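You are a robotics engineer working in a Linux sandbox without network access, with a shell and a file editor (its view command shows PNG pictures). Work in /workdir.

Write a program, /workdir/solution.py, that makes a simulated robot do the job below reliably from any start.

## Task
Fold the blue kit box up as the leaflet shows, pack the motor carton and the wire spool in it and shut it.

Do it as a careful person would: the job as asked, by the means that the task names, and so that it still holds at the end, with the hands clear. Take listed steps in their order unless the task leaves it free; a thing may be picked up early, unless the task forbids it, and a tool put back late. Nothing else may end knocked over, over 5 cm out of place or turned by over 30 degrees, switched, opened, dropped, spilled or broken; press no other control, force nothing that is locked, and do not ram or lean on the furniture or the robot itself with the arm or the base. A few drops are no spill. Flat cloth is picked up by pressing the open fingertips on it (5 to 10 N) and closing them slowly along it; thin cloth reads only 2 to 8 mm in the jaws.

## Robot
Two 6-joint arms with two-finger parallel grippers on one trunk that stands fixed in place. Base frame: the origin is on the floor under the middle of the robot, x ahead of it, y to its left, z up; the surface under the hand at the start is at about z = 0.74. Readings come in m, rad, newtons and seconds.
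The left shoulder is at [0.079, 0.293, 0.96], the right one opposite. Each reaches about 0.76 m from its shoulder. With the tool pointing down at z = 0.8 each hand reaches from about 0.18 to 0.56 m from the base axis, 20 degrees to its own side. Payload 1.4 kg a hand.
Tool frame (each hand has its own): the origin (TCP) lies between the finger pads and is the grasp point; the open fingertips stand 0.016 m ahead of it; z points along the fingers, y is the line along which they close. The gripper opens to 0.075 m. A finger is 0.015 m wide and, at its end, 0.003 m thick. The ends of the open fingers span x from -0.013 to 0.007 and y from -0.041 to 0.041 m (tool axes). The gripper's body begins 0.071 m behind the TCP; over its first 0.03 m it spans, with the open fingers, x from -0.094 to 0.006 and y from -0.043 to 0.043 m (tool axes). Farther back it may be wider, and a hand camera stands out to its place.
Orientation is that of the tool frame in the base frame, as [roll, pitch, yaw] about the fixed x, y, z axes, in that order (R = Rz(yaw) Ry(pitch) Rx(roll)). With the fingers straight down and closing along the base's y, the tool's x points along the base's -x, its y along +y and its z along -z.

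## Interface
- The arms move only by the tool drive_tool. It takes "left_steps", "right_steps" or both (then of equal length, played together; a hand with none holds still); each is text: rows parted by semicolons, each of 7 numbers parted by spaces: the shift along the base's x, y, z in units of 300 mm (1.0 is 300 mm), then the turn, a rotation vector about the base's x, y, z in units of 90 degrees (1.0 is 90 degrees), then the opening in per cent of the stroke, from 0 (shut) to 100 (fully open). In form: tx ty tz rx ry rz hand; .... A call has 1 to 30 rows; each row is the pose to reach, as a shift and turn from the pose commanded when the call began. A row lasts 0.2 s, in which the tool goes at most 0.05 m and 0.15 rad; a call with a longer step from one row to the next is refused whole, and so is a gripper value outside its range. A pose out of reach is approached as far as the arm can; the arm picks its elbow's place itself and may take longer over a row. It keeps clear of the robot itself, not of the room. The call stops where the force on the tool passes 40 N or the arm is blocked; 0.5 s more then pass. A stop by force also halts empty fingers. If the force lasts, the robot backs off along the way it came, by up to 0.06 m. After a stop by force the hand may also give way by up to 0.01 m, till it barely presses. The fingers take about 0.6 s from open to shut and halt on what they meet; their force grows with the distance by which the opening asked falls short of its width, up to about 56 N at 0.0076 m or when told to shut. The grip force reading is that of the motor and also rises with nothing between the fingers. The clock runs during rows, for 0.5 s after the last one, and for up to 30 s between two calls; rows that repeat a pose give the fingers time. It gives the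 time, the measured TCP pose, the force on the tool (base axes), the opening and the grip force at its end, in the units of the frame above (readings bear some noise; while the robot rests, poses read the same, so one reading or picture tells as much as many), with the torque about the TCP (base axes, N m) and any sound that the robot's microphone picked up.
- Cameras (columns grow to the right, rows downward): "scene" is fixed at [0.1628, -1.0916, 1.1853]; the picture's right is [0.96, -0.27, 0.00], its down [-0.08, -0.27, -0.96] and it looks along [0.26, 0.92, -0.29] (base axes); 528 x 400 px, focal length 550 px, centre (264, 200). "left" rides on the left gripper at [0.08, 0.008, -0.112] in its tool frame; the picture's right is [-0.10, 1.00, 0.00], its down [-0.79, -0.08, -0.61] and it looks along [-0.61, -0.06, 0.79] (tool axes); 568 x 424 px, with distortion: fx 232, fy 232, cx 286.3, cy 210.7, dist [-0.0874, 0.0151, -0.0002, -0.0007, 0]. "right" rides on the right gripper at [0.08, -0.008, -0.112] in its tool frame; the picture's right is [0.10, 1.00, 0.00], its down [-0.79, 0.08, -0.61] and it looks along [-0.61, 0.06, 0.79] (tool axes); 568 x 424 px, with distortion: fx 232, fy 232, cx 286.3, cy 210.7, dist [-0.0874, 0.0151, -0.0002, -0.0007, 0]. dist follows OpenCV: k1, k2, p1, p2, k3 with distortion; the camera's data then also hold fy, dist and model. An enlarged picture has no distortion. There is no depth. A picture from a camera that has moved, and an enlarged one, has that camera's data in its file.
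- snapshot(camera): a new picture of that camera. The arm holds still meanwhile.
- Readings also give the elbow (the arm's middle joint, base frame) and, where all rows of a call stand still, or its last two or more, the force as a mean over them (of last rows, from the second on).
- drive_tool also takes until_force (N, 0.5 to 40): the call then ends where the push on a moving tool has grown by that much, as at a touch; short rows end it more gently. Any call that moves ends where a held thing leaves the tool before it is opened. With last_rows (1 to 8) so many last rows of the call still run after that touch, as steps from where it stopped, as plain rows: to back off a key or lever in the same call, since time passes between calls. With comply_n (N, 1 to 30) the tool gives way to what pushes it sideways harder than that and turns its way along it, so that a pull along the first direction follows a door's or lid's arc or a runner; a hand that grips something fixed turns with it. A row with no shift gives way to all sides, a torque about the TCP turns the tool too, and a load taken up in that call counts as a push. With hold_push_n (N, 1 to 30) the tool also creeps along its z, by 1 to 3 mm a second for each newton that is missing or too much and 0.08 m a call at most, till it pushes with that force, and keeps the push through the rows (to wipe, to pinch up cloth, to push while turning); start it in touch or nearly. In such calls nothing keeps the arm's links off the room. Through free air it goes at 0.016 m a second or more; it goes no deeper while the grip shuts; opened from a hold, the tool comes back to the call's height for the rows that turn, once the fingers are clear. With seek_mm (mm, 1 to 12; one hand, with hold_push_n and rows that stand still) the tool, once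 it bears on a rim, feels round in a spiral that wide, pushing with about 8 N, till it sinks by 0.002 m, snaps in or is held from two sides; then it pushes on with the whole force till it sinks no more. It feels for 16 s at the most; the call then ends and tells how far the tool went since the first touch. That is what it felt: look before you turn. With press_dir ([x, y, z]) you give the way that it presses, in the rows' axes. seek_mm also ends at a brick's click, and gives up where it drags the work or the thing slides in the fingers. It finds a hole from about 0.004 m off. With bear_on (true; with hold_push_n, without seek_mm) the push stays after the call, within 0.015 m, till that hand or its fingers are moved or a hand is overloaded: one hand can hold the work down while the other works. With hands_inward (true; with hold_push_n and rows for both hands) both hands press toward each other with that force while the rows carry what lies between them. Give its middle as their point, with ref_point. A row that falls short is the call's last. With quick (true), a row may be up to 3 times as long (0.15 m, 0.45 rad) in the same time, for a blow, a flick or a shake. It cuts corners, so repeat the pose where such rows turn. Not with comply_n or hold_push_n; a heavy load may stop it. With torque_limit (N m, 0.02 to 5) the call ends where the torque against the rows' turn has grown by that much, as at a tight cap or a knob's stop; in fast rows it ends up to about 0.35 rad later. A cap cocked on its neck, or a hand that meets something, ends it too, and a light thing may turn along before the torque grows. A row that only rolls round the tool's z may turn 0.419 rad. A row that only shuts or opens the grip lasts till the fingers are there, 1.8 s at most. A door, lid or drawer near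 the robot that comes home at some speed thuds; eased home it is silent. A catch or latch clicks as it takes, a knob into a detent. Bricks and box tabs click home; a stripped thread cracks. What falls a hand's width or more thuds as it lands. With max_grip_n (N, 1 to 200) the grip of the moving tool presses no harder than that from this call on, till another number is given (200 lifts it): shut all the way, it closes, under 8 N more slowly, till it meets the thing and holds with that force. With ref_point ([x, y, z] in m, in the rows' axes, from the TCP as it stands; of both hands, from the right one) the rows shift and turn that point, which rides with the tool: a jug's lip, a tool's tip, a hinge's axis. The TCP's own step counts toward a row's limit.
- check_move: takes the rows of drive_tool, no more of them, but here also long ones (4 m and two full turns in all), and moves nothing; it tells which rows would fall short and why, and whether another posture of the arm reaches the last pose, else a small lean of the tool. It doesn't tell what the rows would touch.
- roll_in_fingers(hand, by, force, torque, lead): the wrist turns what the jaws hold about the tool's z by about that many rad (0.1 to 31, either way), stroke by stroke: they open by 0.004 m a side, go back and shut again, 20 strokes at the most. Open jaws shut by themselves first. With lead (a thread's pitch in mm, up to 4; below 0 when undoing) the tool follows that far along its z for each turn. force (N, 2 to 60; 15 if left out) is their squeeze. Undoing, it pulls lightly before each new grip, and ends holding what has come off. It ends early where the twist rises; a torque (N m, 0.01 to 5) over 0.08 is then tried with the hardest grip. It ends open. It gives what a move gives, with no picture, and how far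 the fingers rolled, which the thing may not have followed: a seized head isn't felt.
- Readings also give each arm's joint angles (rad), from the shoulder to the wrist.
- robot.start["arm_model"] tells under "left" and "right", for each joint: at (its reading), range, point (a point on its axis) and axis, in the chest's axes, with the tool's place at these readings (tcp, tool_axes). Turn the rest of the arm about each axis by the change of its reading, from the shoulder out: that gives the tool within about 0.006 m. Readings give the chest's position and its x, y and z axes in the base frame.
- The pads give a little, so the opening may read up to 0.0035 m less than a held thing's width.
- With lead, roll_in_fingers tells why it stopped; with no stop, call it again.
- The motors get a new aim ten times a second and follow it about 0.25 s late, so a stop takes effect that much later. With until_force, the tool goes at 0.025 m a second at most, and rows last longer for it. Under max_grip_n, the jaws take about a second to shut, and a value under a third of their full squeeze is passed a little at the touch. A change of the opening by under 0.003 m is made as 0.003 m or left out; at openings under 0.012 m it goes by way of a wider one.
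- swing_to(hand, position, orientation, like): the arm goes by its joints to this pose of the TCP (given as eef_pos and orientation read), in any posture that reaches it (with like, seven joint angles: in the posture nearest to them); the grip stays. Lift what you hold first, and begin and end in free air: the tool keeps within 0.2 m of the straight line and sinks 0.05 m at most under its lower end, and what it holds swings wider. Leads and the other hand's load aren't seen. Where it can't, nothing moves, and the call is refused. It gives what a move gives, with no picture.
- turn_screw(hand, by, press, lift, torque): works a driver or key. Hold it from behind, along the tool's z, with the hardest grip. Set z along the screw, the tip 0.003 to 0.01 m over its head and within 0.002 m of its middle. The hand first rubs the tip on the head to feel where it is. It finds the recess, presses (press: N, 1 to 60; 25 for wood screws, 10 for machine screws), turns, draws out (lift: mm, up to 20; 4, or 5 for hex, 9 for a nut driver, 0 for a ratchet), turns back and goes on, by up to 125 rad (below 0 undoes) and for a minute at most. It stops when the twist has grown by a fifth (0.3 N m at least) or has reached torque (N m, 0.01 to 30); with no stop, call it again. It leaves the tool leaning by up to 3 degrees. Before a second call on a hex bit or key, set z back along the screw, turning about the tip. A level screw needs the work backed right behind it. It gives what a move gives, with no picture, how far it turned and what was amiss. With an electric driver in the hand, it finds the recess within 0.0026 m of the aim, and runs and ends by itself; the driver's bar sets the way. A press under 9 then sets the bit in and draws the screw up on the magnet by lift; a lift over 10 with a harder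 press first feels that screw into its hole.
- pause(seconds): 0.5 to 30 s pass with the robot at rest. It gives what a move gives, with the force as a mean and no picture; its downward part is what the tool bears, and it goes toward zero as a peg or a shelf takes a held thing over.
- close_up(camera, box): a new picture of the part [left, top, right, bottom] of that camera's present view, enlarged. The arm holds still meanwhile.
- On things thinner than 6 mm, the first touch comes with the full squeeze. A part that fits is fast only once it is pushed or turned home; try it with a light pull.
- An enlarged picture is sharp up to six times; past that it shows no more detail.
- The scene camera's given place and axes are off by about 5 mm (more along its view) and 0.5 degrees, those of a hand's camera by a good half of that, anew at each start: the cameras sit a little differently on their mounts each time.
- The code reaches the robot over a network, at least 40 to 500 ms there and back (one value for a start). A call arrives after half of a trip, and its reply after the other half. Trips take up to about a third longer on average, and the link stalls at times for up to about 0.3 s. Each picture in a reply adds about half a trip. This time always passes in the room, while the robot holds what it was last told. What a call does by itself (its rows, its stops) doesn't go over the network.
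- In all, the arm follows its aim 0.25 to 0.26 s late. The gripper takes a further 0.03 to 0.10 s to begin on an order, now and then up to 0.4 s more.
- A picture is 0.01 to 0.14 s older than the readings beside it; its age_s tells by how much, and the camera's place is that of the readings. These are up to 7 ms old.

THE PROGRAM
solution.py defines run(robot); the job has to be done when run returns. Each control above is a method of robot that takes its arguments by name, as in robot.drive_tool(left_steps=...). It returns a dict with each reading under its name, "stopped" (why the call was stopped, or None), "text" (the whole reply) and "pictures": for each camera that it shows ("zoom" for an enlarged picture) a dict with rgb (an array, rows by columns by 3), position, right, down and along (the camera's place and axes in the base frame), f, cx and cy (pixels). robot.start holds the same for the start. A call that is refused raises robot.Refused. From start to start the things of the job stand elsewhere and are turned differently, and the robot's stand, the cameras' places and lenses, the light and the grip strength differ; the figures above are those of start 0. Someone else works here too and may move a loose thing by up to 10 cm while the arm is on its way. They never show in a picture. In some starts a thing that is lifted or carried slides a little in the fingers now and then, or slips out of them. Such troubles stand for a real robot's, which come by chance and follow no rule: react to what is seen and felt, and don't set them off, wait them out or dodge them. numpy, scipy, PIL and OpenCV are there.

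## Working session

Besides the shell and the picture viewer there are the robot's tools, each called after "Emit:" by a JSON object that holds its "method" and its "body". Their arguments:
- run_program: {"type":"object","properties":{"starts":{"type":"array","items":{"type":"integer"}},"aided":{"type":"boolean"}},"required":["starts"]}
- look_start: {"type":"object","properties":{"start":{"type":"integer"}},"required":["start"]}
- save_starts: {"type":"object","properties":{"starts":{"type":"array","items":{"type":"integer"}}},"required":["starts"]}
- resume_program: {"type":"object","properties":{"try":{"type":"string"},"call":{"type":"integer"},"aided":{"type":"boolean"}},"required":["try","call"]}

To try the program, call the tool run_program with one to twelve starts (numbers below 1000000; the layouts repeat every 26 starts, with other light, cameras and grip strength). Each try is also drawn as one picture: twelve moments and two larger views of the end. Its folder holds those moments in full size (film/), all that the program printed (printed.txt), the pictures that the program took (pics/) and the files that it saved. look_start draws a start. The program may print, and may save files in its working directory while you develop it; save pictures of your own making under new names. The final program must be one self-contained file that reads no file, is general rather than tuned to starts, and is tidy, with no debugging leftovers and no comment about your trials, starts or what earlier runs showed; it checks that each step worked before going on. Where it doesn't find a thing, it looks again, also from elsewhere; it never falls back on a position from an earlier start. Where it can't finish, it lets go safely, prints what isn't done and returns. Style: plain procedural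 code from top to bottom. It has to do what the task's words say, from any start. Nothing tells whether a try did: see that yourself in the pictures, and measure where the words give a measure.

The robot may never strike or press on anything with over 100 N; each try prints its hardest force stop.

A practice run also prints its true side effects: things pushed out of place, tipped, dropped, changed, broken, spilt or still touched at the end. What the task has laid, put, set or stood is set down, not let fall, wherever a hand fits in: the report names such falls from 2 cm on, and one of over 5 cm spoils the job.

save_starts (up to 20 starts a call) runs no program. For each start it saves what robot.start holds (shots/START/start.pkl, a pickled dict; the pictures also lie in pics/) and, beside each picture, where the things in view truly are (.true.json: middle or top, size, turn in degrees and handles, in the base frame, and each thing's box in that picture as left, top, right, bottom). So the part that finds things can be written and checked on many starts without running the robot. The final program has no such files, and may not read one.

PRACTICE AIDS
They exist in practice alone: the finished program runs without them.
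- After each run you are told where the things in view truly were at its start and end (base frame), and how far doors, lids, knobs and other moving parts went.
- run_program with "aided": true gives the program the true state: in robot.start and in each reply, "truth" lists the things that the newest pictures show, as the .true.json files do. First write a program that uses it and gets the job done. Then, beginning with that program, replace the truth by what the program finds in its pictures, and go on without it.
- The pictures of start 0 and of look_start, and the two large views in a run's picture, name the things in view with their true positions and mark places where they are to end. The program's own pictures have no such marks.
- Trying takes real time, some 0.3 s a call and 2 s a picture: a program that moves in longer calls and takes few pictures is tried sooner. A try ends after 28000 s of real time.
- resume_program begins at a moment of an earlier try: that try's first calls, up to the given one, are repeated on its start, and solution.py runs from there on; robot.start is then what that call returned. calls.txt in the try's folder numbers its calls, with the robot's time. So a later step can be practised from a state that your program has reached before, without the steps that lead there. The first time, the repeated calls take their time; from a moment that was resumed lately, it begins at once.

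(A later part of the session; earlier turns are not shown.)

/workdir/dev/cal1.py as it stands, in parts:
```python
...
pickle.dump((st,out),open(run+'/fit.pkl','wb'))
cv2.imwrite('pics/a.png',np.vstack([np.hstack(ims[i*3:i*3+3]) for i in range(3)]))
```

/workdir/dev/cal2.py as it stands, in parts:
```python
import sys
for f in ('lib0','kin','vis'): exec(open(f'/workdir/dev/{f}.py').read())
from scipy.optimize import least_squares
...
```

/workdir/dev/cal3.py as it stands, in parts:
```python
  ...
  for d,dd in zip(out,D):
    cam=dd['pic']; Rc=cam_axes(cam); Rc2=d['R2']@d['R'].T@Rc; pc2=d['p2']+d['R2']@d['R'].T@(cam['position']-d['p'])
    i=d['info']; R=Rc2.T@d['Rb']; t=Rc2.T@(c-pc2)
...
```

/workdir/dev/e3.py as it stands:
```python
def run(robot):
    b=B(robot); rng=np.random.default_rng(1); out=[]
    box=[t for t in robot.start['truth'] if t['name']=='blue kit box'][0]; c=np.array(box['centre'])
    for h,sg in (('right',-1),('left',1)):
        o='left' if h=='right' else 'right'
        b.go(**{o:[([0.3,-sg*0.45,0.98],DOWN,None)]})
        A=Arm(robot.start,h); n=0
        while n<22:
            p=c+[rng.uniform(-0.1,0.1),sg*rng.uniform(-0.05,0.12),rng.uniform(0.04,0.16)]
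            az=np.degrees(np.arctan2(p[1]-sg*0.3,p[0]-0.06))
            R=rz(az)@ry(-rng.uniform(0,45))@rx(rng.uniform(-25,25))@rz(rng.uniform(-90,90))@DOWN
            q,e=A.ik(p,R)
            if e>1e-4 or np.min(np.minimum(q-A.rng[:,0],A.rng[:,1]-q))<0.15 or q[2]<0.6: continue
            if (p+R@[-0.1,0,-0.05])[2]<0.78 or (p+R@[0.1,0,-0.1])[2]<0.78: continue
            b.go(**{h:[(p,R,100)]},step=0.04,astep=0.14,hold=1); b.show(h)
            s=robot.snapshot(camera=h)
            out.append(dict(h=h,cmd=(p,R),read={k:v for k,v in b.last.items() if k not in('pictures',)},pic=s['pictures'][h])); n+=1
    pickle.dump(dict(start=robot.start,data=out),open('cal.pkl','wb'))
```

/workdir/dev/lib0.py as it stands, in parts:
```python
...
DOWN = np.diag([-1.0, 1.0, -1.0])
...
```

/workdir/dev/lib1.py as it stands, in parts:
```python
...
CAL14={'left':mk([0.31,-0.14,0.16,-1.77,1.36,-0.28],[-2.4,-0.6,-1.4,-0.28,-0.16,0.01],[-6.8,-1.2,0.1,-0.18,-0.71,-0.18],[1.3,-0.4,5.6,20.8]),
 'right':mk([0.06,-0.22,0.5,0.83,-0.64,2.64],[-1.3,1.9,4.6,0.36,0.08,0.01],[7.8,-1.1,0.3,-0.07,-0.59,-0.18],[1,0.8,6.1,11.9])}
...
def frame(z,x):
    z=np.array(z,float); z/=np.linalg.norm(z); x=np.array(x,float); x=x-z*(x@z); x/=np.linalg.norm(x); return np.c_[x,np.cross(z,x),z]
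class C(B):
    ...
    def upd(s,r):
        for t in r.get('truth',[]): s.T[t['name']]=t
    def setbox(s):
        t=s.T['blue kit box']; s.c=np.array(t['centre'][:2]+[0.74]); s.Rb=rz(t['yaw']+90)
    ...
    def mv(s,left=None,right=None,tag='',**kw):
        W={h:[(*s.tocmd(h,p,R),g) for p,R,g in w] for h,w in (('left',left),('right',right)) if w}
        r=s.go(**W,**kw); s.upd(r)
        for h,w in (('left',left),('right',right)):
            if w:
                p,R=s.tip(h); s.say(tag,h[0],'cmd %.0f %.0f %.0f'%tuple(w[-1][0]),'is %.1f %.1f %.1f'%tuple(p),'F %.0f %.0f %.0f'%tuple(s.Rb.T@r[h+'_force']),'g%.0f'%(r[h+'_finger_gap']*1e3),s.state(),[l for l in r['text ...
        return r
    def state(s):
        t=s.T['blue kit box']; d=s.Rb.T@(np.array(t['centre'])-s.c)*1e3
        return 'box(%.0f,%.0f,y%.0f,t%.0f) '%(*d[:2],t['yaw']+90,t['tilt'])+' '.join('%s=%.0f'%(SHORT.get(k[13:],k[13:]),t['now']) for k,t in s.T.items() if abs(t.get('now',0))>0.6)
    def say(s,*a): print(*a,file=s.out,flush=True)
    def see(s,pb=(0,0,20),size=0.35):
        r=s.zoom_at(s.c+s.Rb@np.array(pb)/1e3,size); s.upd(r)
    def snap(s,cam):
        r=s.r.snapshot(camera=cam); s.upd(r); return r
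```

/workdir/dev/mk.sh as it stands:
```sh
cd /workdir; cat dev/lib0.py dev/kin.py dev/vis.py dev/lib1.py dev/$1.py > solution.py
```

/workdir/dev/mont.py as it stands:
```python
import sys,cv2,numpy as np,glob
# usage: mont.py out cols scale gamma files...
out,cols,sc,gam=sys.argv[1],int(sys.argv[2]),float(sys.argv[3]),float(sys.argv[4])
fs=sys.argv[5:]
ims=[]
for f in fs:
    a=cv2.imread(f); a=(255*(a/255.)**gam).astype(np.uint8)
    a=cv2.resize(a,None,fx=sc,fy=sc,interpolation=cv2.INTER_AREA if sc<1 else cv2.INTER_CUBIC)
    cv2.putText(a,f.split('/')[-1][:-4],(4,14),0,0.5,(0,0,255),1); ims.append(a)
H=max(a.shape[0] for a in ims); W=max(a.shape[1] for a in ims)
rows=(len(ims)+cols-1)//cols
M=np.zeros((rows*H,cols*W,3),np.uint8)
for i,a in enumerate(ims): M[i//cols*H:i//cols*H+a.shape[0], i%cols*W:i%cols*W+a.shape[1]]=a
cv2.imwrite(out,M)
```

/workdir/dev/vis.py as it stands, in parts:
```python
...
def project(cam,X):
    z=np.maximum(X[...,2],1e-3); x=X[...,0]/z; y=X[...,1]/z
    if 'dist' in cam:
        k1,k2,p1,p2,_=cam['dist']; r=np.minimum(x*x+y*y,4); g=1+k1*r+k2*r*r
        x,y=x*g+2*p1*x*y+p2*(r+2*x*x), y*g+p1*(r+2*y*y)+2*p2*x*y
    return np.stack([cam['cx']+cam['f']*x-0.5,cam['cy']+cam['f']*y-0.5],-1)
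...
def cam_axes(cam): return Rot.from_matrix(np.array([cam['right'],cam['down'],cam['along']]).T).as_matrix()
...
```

```bash
cd /workdir; R=$(ls -d runs/* | tail -1); echo $R; cat $R/printed.txt; cat $R/log.txt | tr -s ' '
```

```text
runs/010_start14
 l cmd -20 50 80 is -20.6 52.2 80.1 F -1 0 0 g0 box(0,0,y-9,t0) 
 r cmd 0 -180 80 is -2.3 -183.2 81.1 F -1 -0 -0 g0 box(0,0,y-9,t0) 
 l cmd -20 50 5 is -19.3 51.0 6.3 F -1 0 0 g0 box(0,0,y-9,t0) 
 l cmd -20 50 -30 is -19.7 50.3 2.7 F -3 4 17 g0 box(0,0,y-9,t0) 
== pad 8
 r cmd 0 -107 55 is -0.7 -108.2 56.0 F -1 -2 -1 g75 box(0,0,y-9,t0) 
 r cmd 0 -104 1 is 1.9 -103.2 5.6 F -1 -3 5 g75 box(0,0,y-9,t0) 
 r cmd 0 -70 5 is 0.2 -89.2 4.0 F -1 -5 1 g75 box(0,0,y-9,t0) 
 r cmd 0 -70 9 is 0.3 -89.1 4.9 F 1 -4 -0 g75 box(0,0,y-9,t0) sideR=1 
 r cmd 0 -70 13 is 0.4 -89.2 5.8 F 1 -4 -1 g75 box(0,0,y-9,t0) sideR=2 
 r cmd 0 -70 16 is 0.2 -89.1 7.1 F 1 -3 -2 g75 box(0,0,y-9,t0) sideR=4 
 r cmd 0 -70 19 is -3.0 -79.4 14.3 F -0 -0 -2 g75 box(0,0,y-9,t0) sideR=1 
 r cmd 0 -70 22 is -1.0 -75.8 19.1 F 0 -1 -1 g75 box(0,0,y-9,t0) sideR=1 
 r cmd 0 -70 25 is 0.6 -73.9 20.9 F -2 -3 0 g75 box(0,0,y-9,t0) sideR=1 
 r cmd 0 -70 29 is 0.6 -72.9 25.1 F 2 1 -2 g75 box(0,0,y-9,t0) sideR=1 
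 r cmd 0 -70 33 is 0.9 -72.6 28.9 F -0 0 -1 g75 box(0,0,y-9,t0) sideR=1 
 r cmd 0 -70 39 is 0.6 -72.5 34.9 F 2 1 -1 g75 box(0,-1,y-9,t0) sideR=1 
 r cmd 0 -107 55 is 0.9 -106.5 54.0 F 3 1 -1 g75 box(0,-1,y-9,t0) sideR=1 
== pad 20
 r cmd 0 -109 63 is -0.5 -108.3 62.0 F 2 1 -1 g75 box(0,0,y-9,t0) sideR=1 
 r cmd 0 -106 9 is 1.5 -104.5 13.7 F -2 -2 6 g75 box(0,0,y-9,t0) sideR=1 
 r cmd 0 -69 13 is -0.7 -89.8 11.2 F -1 -5 3 g75 box(0,0,y-9,t0) 
 r cmd 0 -69 17 is -0.6 -89.7 11.5 F 1 -4 1 g75 box(0,0,y-9,t0) 
 r cmd 0 -69 21 is -1.0 -89.8 11.8 F 1 -4 -1 g75 box(0,0,y-9,t0) 
 r cmd 0 -69 24 is -0.7 -89.6 12.3 F 1 -4 -2 g75 box(0,0,y-9,t0) sideR=1 
 r cmd 0 -69 27 is -0.8 -89.4 13.9 F 2 -4 -2 g75 box(0,0,y-9,t0) sideR=3 
 r cmd 0 -69 30 is -6.0 -81.5 19.0 F -0 -1 -1 g75 box(0,0,y-9,t0) sideR=1 
 r cmd 0 -69 33 is -0.5 -71.6 28.9 F -1 -1 -0 g75 box(0,0,y-9,t0) sideR=1 
 r cmd 0 -69 37 is -0.8 -71.1 33.4 F 0 0 -2 g75 box(0,0,y-9,t0) sideR=1 
 r cmd 0 -69 41 is -1.0 -70.8 36.8 F -0 -0 -1 g75 box(0,0,y-9,t0) sideR=1 
 r cmd 0 -69 47 is -0.5 -71.1 42.8 F 0 -0 -1 g75 box(0,0,y-9,t0) sideR=1 
 r cmd 0 -109 63 is 2.8 -108.0 60.2 F 2 1 -1 g75 box(0,0,y-9,t0) sideR=1 
== vert closed
 r cmd 0 -145 50 is 0.1 -144.4 50.3 F -1 -1 2 g0 box(0,0,y-9,t0) sideR=1 
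 r cmd 0 -142 -4 is 0.8 -141.8 0.3 F -0 -1 4 g0 box(0,0,y-9,t0) sideR=1 
 r cmd 0 -103 0 is -0.7 -128.0 0.3 F -1 -7 3 g0 box(0,0,y-9,t0) 
 r cmd 0 -103 4 is -0.6 -128.1 0.8 F 1 -6 0 g0 box(0,0,y-9,t0) 
 r cmd 0 -103 8 is -0.5 -127.8 1.4 F 1 -5 -2 g0 box(0,0,y-9,t0) 
 r cmd 0 -103 11 is -0.3 -127.9 2.3 F 1 -4 -2 g0 box(0,0,y-9,t0) sideR=2 
 r cmd 0 -103 14 is -0.4 -127.7 4.4 F 5 -3 -4 g0 box(0,0,y-9,t0) sideR=4 
 r cmd 0 -103 17 is -5.2 -119.3 7.1 F 0 -0 -2 g0 box(0,0,y-9,t0) sideR=1 
 r cmd 0 -103 20 is -1.6 -107.2 15.2 F -0 -1 -2 g0 box(0,0,y-9,t0) sideR=1 
 r cmd 0 -103 24 is -1.4 -106.3 18.6 F 1 -1 -1 g0 box(0,0,y-9,t0) sideR=1 
 r cmd 0 -103 28 is -0.6 -105.8 23.2 F 0 0 -0 g0 box(0,0,y-9,t0) sideR=1 
 r cmd 0 -103 34 is -1.2 -104.7 30.1 F 0 -1 -1 g0 box(0,0,y-9,t0) sideR=1 
 r cmd 0 -145 50 is 1.1 -144.4 46.9 F 2 2 -1 g0 box(0,0,y-9,t0) sideR=1 
```

```bash
cd /workdir; cat > dev/e7.py <<'E'
def run(robot):
    b=C(robot,CAL14)
    RL=frame([0.1,-0.2,-1],[-1,0,0])
    b.mv(left=[([-20,60,80],RL,0)],right=[([0,-180,80],DOWN,0)])
    b.snap('scene')
    for z in (5,-45): b.mv(left=[([-20,60,z],RL,0)],step=0.01)
    for name,tilt,g,lead,vin in (('closed',15,0,0,-80),):
        b.setbox(); b.say('==',name)
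        t=np.radians(tilt)
        RR=frame([0,np.sin(t),-np.cos(t)],[-1,0,0])
        off=RR[:,1]*(g*0.375+1.2)*lead
        def M(v,z,**k): b.mv(right=[(np.array([0,v,z])+off,RR,g)],**k)
        M(-145,50); M(-142,-4,step=0.008); M(-115,-2,step=0.004)
        M(vin,4,step=0.004)
        for z in (10,14,17,20,23,26,29,32,35):
            M(vin,z)
            if b.T['blue kit box right side']['now']>50: break
        b.see((0,-130,10),0.16)
        M(-145,50)
        for i in range(3):
            b.upd(robot.pause(seconds=3)); b.say(b.state())
E
sh dev/mk.sh e7
```

```text
(no output)
```

Emit:
{"method": "run_program", "body": {"starts": [14], "aided": true}}

```text
start 14: the program ran to its end; ended at 38 s after 22 calls; force stops 0; side effects: kit box is still touched; picture: runs/011_start14/film.png
truly, at the start (base frame, m): blue kit box middle [0.386, -0.01, 0.741], turned -99.0 degrees; motor carton middle [0.458, 0.267, 0.754], turned 42.0 degrees; blue kit box inside top [0.388, -0.01, 0.743], turned -99.0 degrees; wire spool middle [0.478, -0.206, 0.753], turned -111.0 degrees; blue kit box left front ear middle [0.304, 0.112, 0.741], turned to -0.0 degrees (shut 90.0, open 0.0); blue kit box left side middle [0.403, 0.097, 0.741], turned to 0.0 degrees (shut 90.0, open 0.0); blue kit box left back ear middle [0.499, 0.081, 0.741], turned to 0.0 degrees (shut 90.0, open 0.0); blue kit box front wall middle [0.289, 0.005, 0.741], turned to -0.0 degrees (shut 90.0, open 0.0); blue kit box wall top middle [0.264, 0.009, 0.741], turned to -0.0 degrees (shut 90.0, open 0.0); blue kit box inner wall middle [0.24, 0.013, 0.741], turned to -0.0 degrees (shut 90.0, open 0.0); blue kit box back wall middle [0.483, -0.026, 0.741], turned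 to -0.0 degrees (shut 90.0, open 0.0); blue kit box left lid wing middle [0.593, 0.056, 0.741], turned to 0.0 degrees (shut 90.0, open 0.0); blue kit box right front ear middle [0.27, -0.101, 0.741], turned to -0.0 degrees (shut 90.0, open 0.0); blue kit box right side middle [0.369, -0.117, 0.741], turned to 0.0 degrees (shut 90.0, open 0.0); blue kit box lid middle [0.575, -0.04, 0.741], turned to 0.0 degrees (shut 90.0, open 0.0); blue kit box right back ear middle [0.465, -0.132, 0.741], turned to 0.0 degrees (shut 90.0, open 0.0)
truly, at the end (base frame, m): blue kit box middle [0.386, -0.011, 0.741], turned -99.0 degrees; motor carton middle [0.458, 0.267, 0.754], turned 42.0 degrees; blue kit box inside top [0.388, -0.011, 0.743], turned -99.0 degrees; wire spool middle [0.478, -0.206, 0.753], turned -111.0 degrees; blue kit box left side middle [0.403, 0.096, 0.741], turned to 0.1 degrees (shut 90.0, open 0.0); blue kit box right side middle [0.369, -0.118, 0.742], turned to 0.3 degrees (shut 90.0, open 0.0); blue kit box left front ear middle [0.304, 0.111, 0.742], turned to 0.0 degrees (shut 90.0, open 0.0); blue kit box front wall middle [0.289, 0.004, 0.742], turned to 0.0 degrees (shut 90.0, open 0.0); blue kit box right back ear middle [0.466, -0.133, 0.742], turned to 0.1 degrees (shut 90.0, open 0.0); blue kit box wall top middle [0.265, 0.008, 0.742], turned to -0.0 degrees (shut 90.0, open 0.0); blue kit box right front ear middle [0.27, -0.102, 0.742], turned to 0.0 degrees (shut 90.0, open 0.0); blue kit box left back ear middle [0.5, 0.08, 0.742], turned to 0.1 degrees (shut 90.0, open 0.0); blue kit box back wall middle [0.483, -0.027, 0.741], turned to 0.1 degrees (shut 90.0, open 0.0); blue kit box inner wall middle [0.241, 0.012, 0.742], turned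 to -0.0 degrees (shut 90.0, open 0.0); blue kit box right lid wing middle [0.563, -0.139, 0.742], turned to -0.0 degrees (shut 90.0, open 0.0); blue kit box left lid wing middle [0.593, 0.056, 0.741], turned to 0.0 degrees (shut 90.0, open 0.0)
truly, parts that move: blue kit box left front ear turns from 90 (shut) to 0 (open) degrees: -0 at the start, -0 to -0 on the way, 0 at the end; blue kit box left side turns from 90 (shut) to 0 (open) degrees: 0 at the start, 0 to 0.1 on the way, 0.1 at the end; blue kit box left back ear turns from 90 (shut) to 0 (open) degrees: 0 at the start, 0 to 0.1 on the way, 0.1 at the end; blue kit box front wall turns from 90 (shut) to 0 (open) degrees: -0 at the start, -0 to -0 on the way, 0 at the end; blue kit box wall top turns from 90 (shut) to 0 (open) degrees: -0 at the start, -0 to -0 on the way, -0 at the end; blue kit box inner wall turns from 90 (shut) to 0 (open) degrees: -0 at the start, -0 to -0 on the way, -0 at the end; blue kit box back wall turns from 90 (shut) to 0 (open) degrees: -0 at the start, -0 to 0.1 on the way, 0.1 at the end; blue kit box left lid wing turns from 90 (shut) to 0 (open) degrees: 0 at the start, 0 to 0 on the way, 0 at the end
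```

```bash
cd /workdir; R=$(ls -d runs/* | tail -1); echo $R; cat $R/printed.txt; cat $R/log.txt | tr -s ' '
```

```text
runs/011_start14
 l cmd -20 60 80 is -20.4 62.0 80.5 F -1 0 0 g0 box(0,0,y-9,t0) 
 r cmd 0 -180 80 is -2.2 -182.9 81.2 F -1 -0 0 g0 box(0,0,y-9,t0) 
 l cmd -20 60 5 is -20.0 61.2 6.5 F 0 -0 0 g0 box(0,0,y-9,t0) 
 l cmd -20 60 -45 is -20.3 61.3 2.0 F -5 7 25 g0 box(0,0,y-9,t0) 
== closed
 r cmd 0 -145 50 is 1.5 -145.6 53.0 F 0 0 0 g0 box(0,0,y-9,t0) 
 r cmd 0 -142 -4 is 2.8 -142.0 0.4 F -2 -2 6 g0 box(0,0,y-9,t0) 
 r cmd 0 -115 -2 is -0.8 -128.8 0.5 F -1 -5 6 g0 box(0,0,y-9,t0) 
 r cmd 0 -80 4 is -0.8 -127.0 0.5 F 1 -11 5 g0 box(0,-1,y-9,t0) 
 r cmd 0 -80 10 is -0.7 -126.9 1.0 F 1 -10 1 g0 box(0,-1,y-9,t0) 
 r cmd 0 -80 14 is -0.8 -126.8 1.5 F 2 -10 -0 g0 box(0,0,y-9,t0) 
 r cmd 0 -80 17 is -0.7 -126.8 1.8 F 2 -10 -2 g0 box(0,0,y-9,t0) 
 r cmd 0 -80 20 is -0.6 -126.8 3.8 F 3 -9 -2 g0 box(0,0,y-9,t0) sideR=3 
 r cmd 0 -80 23 is -0.9 -126.7 6.3 F 2 -8 -3 g0 box(0,0,y-9,t0) sideR=6 
 r cmd 0 -80 26 is -6.2 -90.7 19.1 F 2 2 -2 g0 box(0,0,y-9,t0) 
 r cmd 0 -80 29 is -1.1 -84.1 24.8 F 0 -0 0 g0 box(0,-1,y-9,t0) 
 r cmd 0 -80 32 is 0.5 -83.5 27.8 F 1 2 -2 g0 box(0,-1,y-9,t0) 
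 r cmd 0 -80 35 is 0.3 -82.4 30.9 F -1 -1 -1 g0 box(0,-1,y-9,t0) 
 r cmd 0 -145 50 is 2.3 -145.3 47.5 F 2 1 -1 g0 box(0,-1,y-9,t0) 
box(0,-1,y-9,t0) 
box(0,-1,y-9,t0) 
box(0,-1,y-9,t0) 
```

```bash
cd /workdir; cat > dev/e8.py <<'E'
def run(robot):
    b=C(robot,CAL14)
    RL=frame([0.1,-0.2,-1],[-1,0,0])
    b.mv(left=[([-20,60,80],RL,0)],right=[([0,-180,80],DOWN,0)])
    b.snap('scene')
    for z in (5,-45): b.mv(left=[([-20,60,z],RL,0)],step=0.01)
    for name,tilt,g,lead,vin in (('pad',14,100,1,-85),):
        b.setbox(); b.say('==',name)
        t=np.radians(tilt)
        RR=frame([0,np.sin(t),-np.cos(t)],[-1,0,0])
        off=RR[:,1]*(g*0.375+1.2)*lead
        def M(v,z,**k): b.mv(right=[(np.array([0,v,z])+off,RR,g)],**k)
        M(-145,50); M(-142,-4,step=0.008); M(-115,-2,step=0.004)
        M(vin,4,step=0.004)
        for z in (14,20,24,27,30,33,36,40):
            M(vin,z)
            if b.T['blue kit box right side']['now']>50: break
        b.see((0,-130,10),0.16)
        M(-145,70)
        for i in range(3):
            b.upd(robot.pause(seconds=3)); b.say(b.state())
E
sh dev/mk.sh e8
```

```text
(no output)
```

Emit:
{"method": "run_program", "body": {"starts": [14], "aided": true}}

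```text
start 14: the program ran to its end; ended at 36 s after 21 calls; force stops 0; side effects: kit box is still touched; picture: runs/012_start14/film.png
truly, at the start (base frame, m): blue kit box middle [0.386, -0.01, 0.741], turned -99.0 degrees; motor carton middle [0.458, 0.267, 0.754], turned 42.0 degrees; blue kit box inside top [0.388, -0.01, 0.743], turned -99.0 degrees; wire spool middle [0.478, -0.206, 0.753], turned -111.0 degrees; blue kit box left front ear middle [0.304, 0.112, 0.741], turned to -0.0 degrees (shut 90.0, open 0.0); blue kit box left side middle [0.403, 0.097, 0.741], turned to 0.0 degrees (shut 90.0, open 0.0); blue kit box left back ear middle [0.499, 0.081, 0.741], turned to 0.0 degrees (shut 90.0, open 0.0); blue kit box front wall middle [0.289, 0.005, 0.741], turned to -0.0 degrees (shut 90.0, open 0.0); blue kit box wall top middle [0.264, 0.009, 0.741], turned to -0.0 degrees (shut 90.0, open 0.0); blue kit box inner wall middle [0.24, 0.013, 0.741], turned to -0.0 degrees (shut 90.0, open 0.0); blue kit box back wall middle [0.483, -0.026, 0.741], turned to -0.0 degrees (shut 90.0, open 0.0); blue kit box left lid wing middle [0.593, 0.056, 0.741], turned to 0.0 degrees (shut 90.0, open 0.0); blue kit box right front ear middle [0.27, -0.101, 0.741], turned to -0.0 degrees (shut 90.0, open 0.0); blue kit box right side middle [0.369, -0.117, 0.741], turned to 0.0 degrees (shut 90.0, open 0.0); blue kit box lid middle [0.575, -0.04, 0.741], turned to 0.0 degrees (shut 90.0, open 0.0); blue kit box right back ear middle [0.465, -0.132, 0.741], turned to 0.0 degrees (shut 90.0, open 0.0)
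truly, at the end (base frame, m): blue kit box middle [0.386, -0.011, 0.741], turned -99.0 degrees; motor carton middle [0.458, 0.267, 0.754], turned 42.0 degrees; blue kit box inside top [0.388, -0.011, 0.743], turned -99.0 degrees; wire spool middle [0.478, -0.206, 0.753], turned -111.0 degrees; blue kit box left side middle [0.403, 0.096, 0.741], turned to 0.1 degrees (shut 90.0, open 0.0); blue kit box right side middle [0.369, -0.118, 0.742], turned to 0.0 degrees (shut 90.0, open 0.0); blue kit box left front ear middle [0.304, 0.111, 0.742], turned to 0.0 degrees (shut 90.0, open 0.0); blue kit box front wall middle [0.289, 0.004, 0.742], turned to 0.0 degrees (shut 90.0, open 0.0); blue kit box wall top middle [0.265, 0.008, 0.742], turned to -0.0 degrees (shut 90.0, open 0.0); blue kit box left back ear middle [0.5, 0.08, 0.742], turned to 0.1 degrees (shut 90.0, open 0.0); blue kit box right back ear middle [0.466, -0.133, 0.742], turned to 0.0 degrees (shut 90.0, open 0.0); blue kit box back wall middle [0.483, -0.027, 0.741], turned to 0.1 degrees (shut 90.0, open 0.0); blue kit box right front ear middle [0.27, -0.102, 0.742], turned to -0.0 degrees (shut 90.0, open 0.0); blue kit box inner wall middle [0.24, 0.012, 0.742], turned to -0.0 degrees (shut 90.0, open 0.0); blue kit box right lid wing middle [0.563, -0.139, 0.742], turned to -0.0 degrees (shut 90.0, open 0.0); blue kit box left lid wing middle [0.593, 0.056, 0.741], turned to 0.0 degrees (shut 90.0, open 0.0)
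truly, parts that move: blue kit box left front ear turns from 90 (shut) to 0 (open) degrees: -0 at the start, -0 to -0 on the way, 0 at the end; blue kit box left side turns from 90 (shut) to 0 (open) degrees: 0 at the start, 0 to 0.1 on the way, 0.1 at the end; blue kit box left back ear turns from 90 (shut) to 0 (open) degrees: 0 at the start, 0 to 0.1 on the way, 0.1 at the end; blue kit box front wall turns from 90 (shut) to 0 (open) degrees: -0 at the start, -0 to -0 on the way, 0 at the end; blue kit box wall top turns from 90 (shut) to 0 (open) degrees: -0 at the start, -0 to -0 on the way, -0 at the end; blue kit box inner wall turns from 90 (shut) to 0 (open) degrees: -0 at the start, -0 to -0 on the way, -0 at the end; blue kit box back wall turns from 90 (shut) to 0 (open) degrees: -0 at the start, -0 to 0.1 on the way, 0.1 at the end; blue kit box left lid wing turns from 90 (shut) to 0 (open) degrees: 0 at the start, 0 to 0 on the way, 0 at the end
```

```bash
cd /workdir; R=$(ls -d runs/* | tail -1); echo $R; cat $R/printed.txt; cat $R/log.txt | tr -s ' '
```

```text
runs/012_start14
 l cmd -20 60 80 is -21.1 62.7 79.4 F -1 0 -0 g0 box(0,0,y-9,t0) 
 r cmd 0 -180 80 is -2.2 -182.9 81.6 F 1 1 -0 g0 box(0,0,y-9,t0) 
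 l cmd -20 60 5 is -18.9 60.5 6.2 F -0 -0 1 g0 box(0,0,y-9,t0) 
 l cmd -20 60 -45 is -18.8 60.3 1.9 F -4 6 26 g0 box(0,0,y-9,t0) 
== pad
 r cmd 0 -107 59 is 1.1 -107.8 61.1 F -2 -1 0 g75 box(0,0,y-9,t0) 
 r cmd 0 -104 5 is 1.9 -104.1 9.9 F -0 -0 5 g75 box(0,0,y-9,t0) 
 r cmd 0 -77 7 is 0.8 -90.5 8.1 F -3 -4 2 g75 box(0,0,y-9,t0) 
 r cmd 0 -47 13 is 0.7 -88.0 4.7 F -0 -8 1 g75 box(0,0,y-9,t0) 
 r cmd 0 -47 23 is 0.9 -87.8 7.7 F 3 -7 -2 g75 box(0,0,y-9,t0) sideR=3 
 r cmd 0 -47 29 is 0.8 -87.9 11.5 F 2 -6 -3 g75 box(0,0,y-9,t0) sideR=8 
 r cmd 0 -47 33 is -7.8 -58.8 26.9 F -3 -1 -1 g75 box(0,-1,y-9,t0) 
 r cmd 0 -47 36 is -0.7 -51.8 33.0 F 1 -0 -1 g75 box(0,-1,y-9,t0) 
 r cmd 0 -47 39 is -0.0 -51.0 34.4 F 0 0 -0 g75 box(0,-1,y-9,t0) 
 r cmd 0 -47 42 is 0.2 -50.5 37.9 F -1 -0 -0 g75 box(0,-1,y-9,t0) 
 r cmd 0 -47 45 is 0.4 -50.1 41.0 F -1 -1 -0 g75 box(0,-1,y-9,t0) 
 r cmd 0 -47 49 is 0.6 -50.6 44.7 F -0 -0 -1 g75 box(0,-1,y-9,t0) 
 r cmd 0 -107 79 is 1.6 -107.7 77.9 F 2 2 -2 g75 box(0,-1,y-9,t0) 
box(0,-1,y-9,t0) 
box(0,-1,y-9,t0) 
box(0,-1,y-9,t0) 
```

```bash
cd /workdir; cat > /tmp/top.py <<'E'
for f in ('lib0','kin','vis'): exec(open(f'/workdir/dev/{f}.py').read())
ims=[]
X,Y=np.meshgrid(np.arange(0.9,0.05,-0.003),np.arange(0.55,-0.55,-0.003),indexing='ij')
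for s in range(26):
    cam=pickle.load(open(f'shots/{s}/start.pkl','rb'))['pictures']['scene']
    px=project(cam,(np.stack([X,Y,0*X+0.741],-1)-cam['position'])@cam_axes(cam))
    im=cv2.remap(cam['rgb'][...,::-1],px[...,0].astype('f4'),px[...,1].astype('f4'),cv2.INTER_LINEAR)
    for x in (0.2,0.3,0.4,0.6,0.8):
        r=int((0.9-x)/0.003); cv2.line(im,(0,r),(366,r),(0,0,255),1); cv2.putText(im,str(x),(0,r),0,0.4,(255,255,255),1)
    cv2.putText(im,str(s),(170,14),0,0.6,(255,0,255),2)
    ims.append(im)
ims=ims[:25]
cv2.imwrite('pics/a.png',np.vstack([np.hstack(ims[i*5:i*5+5]) for i in range(5)]))
E
python3 /tmp/top.py
```

```text
(no output)
```

View /workdir/pics/a.png

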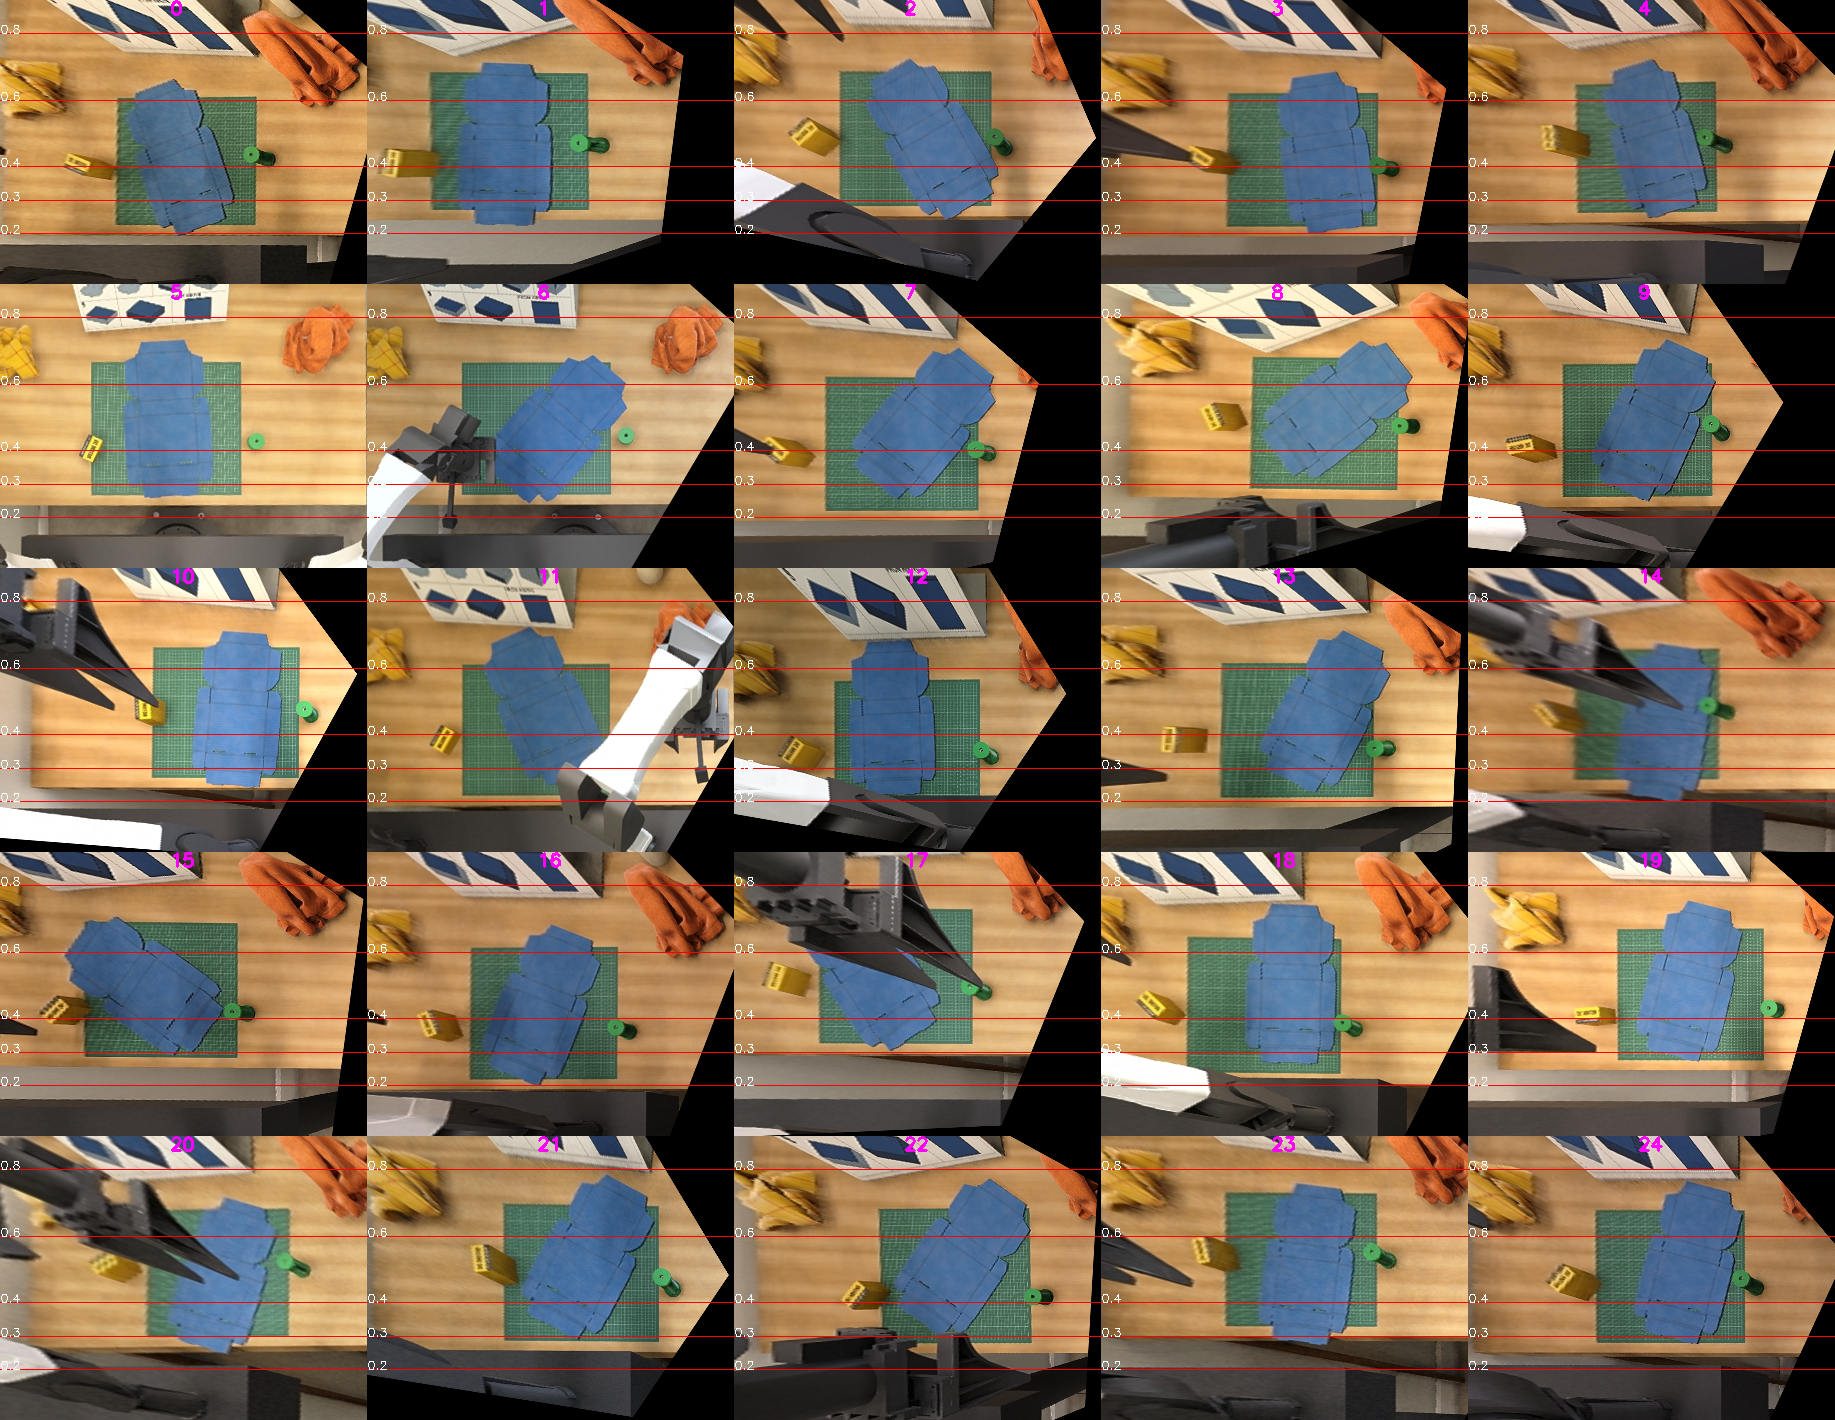

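```bash
cd /workdir; cat > dev/e9.py <<'E'
def run(robot):
    b=C(robot,CAL14)
    RL=frame([0.1,-0.2,-1],[-1,0,0])
    b.mv(left=[([-20,60,80],RL,0)],right=[([0,-180,80],DOWN,0)])
    b.snap('scene')
    for z in (5,-25): b.mv(left=[([-20,60,z],RL,0)],step=0.01)
    b.setbox()
    t=np.radians(8); g=100
    RR=frame([0,np.sin(t),-np.cos(t)],[-1,0,0])
    off=RR[:,1]*(g*0.375+1.2)
    def M(u,v,z,**k): b.mv(right=[(np.array([u,v,z])+off,RR,g)],**k)
    M(-108,-145,50); M(-108,-140,-4,step=0.008); M(-108,-110,0,step=0.004)
    for z in (8,12,16,20,24,28): M(-108+z*0.2,-110,z)
    b.see((-90,-110,10),0.2)
    M(-102,-140,26); M(-102,-140,70)
    for i in range(2):
        b.upd(robot.pause(seconds=3)); b.say(b.state())
    b.see((-90,-110,10),0.2)
E
sh dev/mk.sh e9
```

```text
(no output)
```

Emit:
{"method": "run_program", "body": {"starts": [14], "aided": true}}

```text
start 14: the program ran to its end; ended at 30 s after 19 calls; force stops 0; side effects: kit box is still touched; picture: runs/013_start14/film.png
truly, at the start (base frame, m): blue kit box middle [0.386, -0.01, 0.741], turned -99.0 degrees; motor carton middle [0.458, 0.267, 0.754], turned 42.0 degrees; blue kit box inside top [0.388, -0.01, 0.743], turned -99.0 degrees; wire spool middle [0.478, -0.206, 0.753], turned -111.0 degrees; blue kit box left front ear middle [0.304, 0.112, 0.741], turned to -0.0 degrees (shut 90.0, open 0.0); blue kit box left side middle [0.403, 0.097, 0.741], turned to 0.0 degrees (shut 90.0, open 0.0); blue kit box left back ear middle [0.499, 0.081, 0.741], turned to 0.0 degrees (shut 90.0, open 0.0); blue kit box front wall middle [0.289, 0.005, 0.741], turned to -0.0 degrees (shut 90.0, open 0.0); blue kit box wall top middle [0.264, 0.009, 0.741],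 turned to -0.0 degrees (shut 90.0, open 0.0); blue kit box inner wall middle [0.24, 0.013, 0.741], turned to -0.0 degrees (shut 90.0, open 0.0); blue kit box back wall middle [0.483, -0.026, 0.741], turned to -0.0 degrees (shut 90.0, open 0.0); blue kit box left lid wing middle [0.593, 0.056, 0.741], turned to 0.0 degrees (shut 90.0, open 0.0); blue kit box right front ear middle [0.27, -0.101, 0.741], turned to -0.0 degrees (shut 90.0, open 0.0); blue kit box right side middle [0.369, -0.117, 0.741], turned to 0.0 degrees (shut 90.0, open 0.0); blue kit box lid middle [0.575, -0.04, 0.741], turned to 0.0 degrees (shut 90.0, open 0.0); blue kit box right back ear middle [0.465, -0.132, 0.741], turned to 0.0 degrees (shut 90.0, open 0.0)
truly, at the end (base frame, m): blue kit box middle [0.386, -0.011, 0.741], turned -99.0 degrees; motor carton middle [0.458, 0.267, 0.754], turned 42.0 degrees; blue kit box inside top [0.388, -0.011, 0.743], turned -99.0 degrees; wire spool middle [0.478, -0.206, 0.753], turned -111.0 degrees; blue kit box left side middle [0.403, 0.096, 0.741], turned to 0.0 degrees (shut 90.0, open 0.0); blue kit box right front ear middle [0.27, -0.102, 0.742], turned to -0.1 degrees (shut 90.0, open 0.0); blue kit box left front ear middle [0.304, 0.112, 0.742], turned to 0.0 degrees (shut 90.0, open 0.0); blue kit box front wall middle [0.289, 0.005, 0.742], turned to 0.0 degrees (shut 90.0, open 0.0); blue kit box wall top middle [0.265, 0.009, 0.742], turned to -0.0 degrees (shut 90.0, open 0.0); blue kit box left back ear middle [0.499, 0.08, 0.741], turned to 0.0 degrees (shut 90.0, open 0.0); blue kit box right side middle [0.369, -0.118, 0.742], turned to 1.3 degrees (shut 90.0, open 0.0); blue kit box back wall middle [0.483, -0.026, 0.741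], turned to 0.0 degrees (shut 90.0, open 0.0); blue kit box inner wall middle [0.24, 0.012, 0.742], turned to -0.0 degrees (shut 90.0, open 0.0); blue kit box right back ear middle [0.466, -0.133, 0.742], turned to 0.0 degrees (shut 90.0, open 0.0); blue kit box left lid wing middle [0.593, 0.056, 0.741], turned to 0.0 degrees (shut 90.0, open 0.0); blue kit box lid middle [0.575, -0.041, 0.742], turned to -0.0 degrees (shut 90.0, open 0.0)
truly, parts that move: blue kit box left front ear turns from 90 (shut) to 0 (open) degrees: -0 at the start, -0 to -0 on the way, 0 at the end; blue kit box left side turns from 90 (shut) to 0 (open) degrees: 0 at the start, 0 to 0 on the way, 0 at the end; blue kit box left back ear turns from 90 (shut) to 0 (open) degrees: 0 at the start, 0 to 0 on the way, 0 at the end; blue kit box front wall turns from 90 (shut) to 0 (open) degrees: -0 at the start, -0 to -0 on the way, 0 at the end; blue kit box wall top turns from 90 (shut) to 0 (open) degrees: -0 at the start, -0 to -0 on the way, -0 at the end; blue kit box inner wall turns from 90 (shut) to 0 (open) degrees: -0 at the start, -0 to -0 on the way, -0 at the end; blue kit box back wall turns from 90 (shut) to 0 (open) degrees: -0 at the start, -0 to -0 on the way, 0 at the end; blue kit box left lid wing turns from 90 (shut) to 0 (open) degrees: 0 at the start, 0 to 0 on the way, 0 at the end
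```

```bash
cd /workdir; R=$(ls -d runs/* | tail -1); echo $R; cat $R/printed.txt; cat $R/log.txt | tr -s ' '
```

```text
runs/013_start14
 l cmd -20 60 80 is -20.4 62.0 80.5 F -1 0 0 g0 box(0,0,y-9,t0) 
 r cmd 0 -180 80 is -2.2 -182.9 81.2 F -1 -0 0 g0 box(0,0,y-9,t0) 
 l cmd -20 60 5 is -20.0 61.2 6.5 F 0 -0 0 g0 box(0,0,y-9,t0) 
 l cmd -20 60 -25 is -20.5 61.2 3.0 F -5 4 14 g0 box(0,0,y-9,t0) 
 r cmd -108 -107 55 is -107.1 -109.3 51.8 F 2 1 -1 g75 box(0,0,y-9,t0) 
 r cmd -108 -102 1 is -107.2 -101.1 5.8 F 0 -1 7 g75 box(0,0,y-9,t0) 
 r cmd -108 -72 5 is -109.3 -88.3 3.4 F -0 -5 0 g75 box(0,0,y-9,t0) 
 r cmd -106 -72 13 is -109.2 -88.8 5.6 F 0 -1 -1 g75 box(0,0,y-9,t0) fearR=3 
 r cmd -106 -72 17 is -108.9 -88.6 10.0 F -0 -1 -1 g75 box(0,0,y-9,t0) fearR=8 sideR=2 
 r cmd -105 -72 21 is -108.2 -78.6 18.2 F 1 1 -2 g75 box(0,0,y-9,t0) sideR=1 
 r cmd -104 -72 25 is -103.8 -74.9 22.1 F -1 -0 -0 g75 box(0,0,y-9,t0) sideR=1 
 r cmd -103 -72 29 is -102.8 -74.8 26.1 F -1 -1 -2 g75 box(0,0,y-9,t0) sideR=1 
 r cmd -102 -72 33 is -102.0 -73.9 30.2 F 0 0 -0 g75 box(0,0,y-9,t0) sideR=1 
 r cmd -102 -102 31 is -101.3 -102.7 29.1 F 1 1 0 g75 box(0,0,y-9,t0) sideR=1 
 r cmd -102 -102 75 is -102.0 -104.3 73.7 F -0 0 -1 g75 box(0,-1,y-9,t0) sideR=1 
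box(0,-1,y-9,t0) sideR=1
box(0,-1,y-9,t0) sideR=1
```

```bash
cd /workdir; cat > dev/e10.py <<'E'
def run(robot):
    b=C(robot,CAL14)
    RL=frame([0.1,-0.2,-1],[-1,0,0])
    b.mv(left=[([-20,60,80],RL,0)],right=[([0,-180,80],DOWN,0)])
    b.snap('scene')
    for z in (5,-35): b.mv(left=[([-20,60,z],RL,0)],step=0.01)
    b.setbox()
    t=np.radians(8); g=100
    RR=frame([0,np.sin(t),-np.cos(t)],[-1,0,0])
    off=RR[:,1]*(g*0.375+1.2)
    def M(u,v,z,**k):
        b.mv(right=[(np.array([u,v,z])+off,RR,g)],**k)
        if z<45: robot.close_up(camera='right',box=[200,158,256,200]); b.see((0,-130,5),0.07)
    M(0,-145,50); M(0,-140,-4,step=0.008); M(0,-105,2,step=0.004)
    for z in (12,17,20,23): M(0,-105,z)
E
sh dev/mk.sh e10
```

```text
(no output)
```

Emit:
{"method": "run_program", "body": {"starts": [14], "aided": true}}

```text
start 14: the program ran to its end; ended at 22 s after 23 calls; force stops 0; side effects: kit box is still touched; picture: runs/014_start14/film.png
truly, at the start (base frame, m): blue kit box middle [0.386, -0.01, 0.741], turned -99.0 degrees; motor carton middle [0.458, 0.267, 0.754], turned 42.0 degrees; blue kit box inside top [0.388, -0.01, 0.743], turned -99.0 degrees; wire spool middle [0.478, -0.206, 0.753], turned -111.0 degrees; blue kit box left front ear middle [0.304, 0.112, 0.741], turned to -0.0 degrees (shut 90.0, open 0.0); blue kit box left side middle [0.403, 0.097, 0.741], turned to 0.0 degrees (shut 90.0, open 0.0); blue kit box left back ear middle [0.499, 0.081, 0.741], turned to 0.0 degrees (shut 90.0, open 0.0); blue kit box front wall middle [0.289, 0.005, 0.741], turned to -0.0 degrees (shut 90.0, open 0.0); blue kit box wall top middle [0.264, 0.009, 0.741], turned to -0.0 degrees (shut 90.0, open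 0.0); blue kit box inner wall middle [0.24, 0.013, 0.741], turned to -0.0 degrees (shut 90.0, open 0.0); blue kit box back wall middle [0.483, -0.026, 0.741], turned to -0.0 degrees (shut 90.0, open 0.0); blue kit box left lid wing middle [0.593, 0.056, 0.741], turned to 0.0 degrees (shut 90.0, open 0.0); blue kit box right front ear middle [0.27, -0.101, 0.741], turned to -0.0 degrees (shut 90.0, open 0.0); blue kit box right side middle [0.369, -0.117, 0.741], turned to 0.0 degrees (shut 90.0, open 0.0); blue kit box lid middle [0.575, -0.04, 0.741], turned to 0.0 degrees (shut 90.0, open 0.0); blue kit box right back ear middle [0.465, -0.132, 0.741], turned to 0.0 degrees (shut 90.0, open 0.0)
truly, at the end (base frame, m): blue kit box middle [0.386, -0.011, 0.741], turned -99.0 degrees; motor carton middle [0.458, 0.267, 0.754], turned 42.0 degrees; blue kit box inside top [0.388, -0.011, 0.743], turned -99.0 degrees; wire spool middle [0.478, -0.206, 0.753], turned -111.0 degrees; blue kit box right side middle [0.369, -0.117, 0.742], turned to 0.7 degrees (shut 90.0, open 0.0); blue kit box left side middle [0.403, 0.096, 0.741], turned to 0.1 degrees (shut 90.0, open 0.0); blue kit box left front ear middle [0.304, 0.112, 0.742], turned to 0.0 degrees (shut 90.0, open 0.0); blue kit box front wall middle [0.289, 0.005, 0.742], turned to 0.0 degrees (shut 90.0, open 0.0); blue kit box right back ear middle [0.466, -0.132, 0.742], turned to 0.0 degrees (shut 90.0, open 0.0); blue kit box right front ear middle [0.27, -0.101, 0.742], turned to -0.0 degrees (shut 90.0, open 0.0); blue kit box wall top middle [0.264, 0.009, 0.742], turned to -0.0 degrees (shut 90.0, open 0.0); blue kit box left back ear middle [0.499, 0.081, 0.741], turned to 0.0 degrees (shut 90.0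, open 0.0); blue kit box back wall middle [0.483, -0.026, 0.741], turned to 0.0 degrees (shut 90.0, open 0.0); blue kit box inner wall middle [0.24, 0.013, 0.742], turned to -0.0 degrees (shut 90.0, open 0.0); blue kit box right lid wing middle [0.562, -0.138, 0.742], turned to -0.0 degrees (shut 90.0, open 0.0); blue kit box lid middle [0.575, -0.041, 0.742], turned to -0.0 degrees (shut 90.0, open 0.0)
truly, parts that move: blue kit box left front ear turns from 90 (shut) to 0 (open) degrees: -0 at the start, -0 to -0 on the way, 0 at the end; blue kit box left side turns from 90 (shut) to 0 (open) degrees: 0 at the start, 0 to 0.1 on the way, 0.1 at the end; blue kit box left back ear turns from 90 (shut) to 0 (open) degrees: 0 at the start, 0 to 0 on the way, 0 at the end; blue kit box front wall turns from 90 (shut) to 0 (open) degrees: -0 at the start, -0 to -0 on the way, 0 at the end; blue kit box wall top turns from 90 (shut) to 0 (open) degrees: -0 at the start, -0 to -0 on the way, -0 at the end; blue kit box inner wall turns from 90 (shut) to 0 (open) degrees: -0 at the start, -0 to -0 on the way, -0 at the end; blue kit box back wall turns from 90 (shut) to 0 (open) degrees: -0 at the start, -0 to -0 on the way, 0 at the end; blue kit box left lid wing turns from 90 (shut) to 0 (open) degrees: 0 at the start, 0 to 0 on the way, 0 at the end
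```

```bash
cd /workdir; R=$(ls -d runs/* | tail -1); echo $R; cat $R/printed.txt; cat $R/log.txt | tr -s ' ';  python3 dev/mont.py pics/a.png 4 0.75 0.6 $(ls $R/pics/*zoom.png)
```

```text
runs/014_start14
 l cmd -20 60 80 is -19.9 61.6 80.2 F -1 0 0 g0 box(0,0,y-9,t0) 
 r cmd 0 -180 80 is -2.3 -183.0 81.6 F 0 1 0 g0 box(0,0,y-9,t0) 
 l cmd -20 60 5 is -19.4 60.8 6.1 F 0 -0 1 g0 box(0,0,y-9,t0) 
 l cmd -20 60 -35 is -19.0 60.2 2.4 F -5 6 20 g0 box(0,0,y-9,t0) 
 r cmd 0 -107 55 is -1.3 -107.6 56.0 F -2 -2 -0 g75 box(0,0,y-9,t0) 
 r cmd 0 -102 1 is 1.3 -101.2 5.5 F 2 -1 4 g75 box(0,0,y-9,t0) 
 r cmd 0 -67 7 is 0.8 -88.9 4.3 F -0 -6 -0 g75 box(0,0,y-9,t0) sideR=1 
 r cmd 0 -67 17 is 1.1 -88.9 6.9 F 2 -3 -4 g75 box(0,0,y-9,t0) sideR=3 
 r cmd 0 -67 22 is -4.4 -76.9 17.7 F -0 -1 -1 g75 box(0,0,y-9,t0) sideR=1 
 r cmd 0 -67 25 is -1.2 -72.2 22.3 F 1 1 -1 g75 box(0,-1,y-9,t0) sideR=1 
 r cmd 0 -67 28 is -0.1 -71.7 23.6 F -0 -0 -2 g75 box(0,-1,y-9,t0) sideR=1 
```

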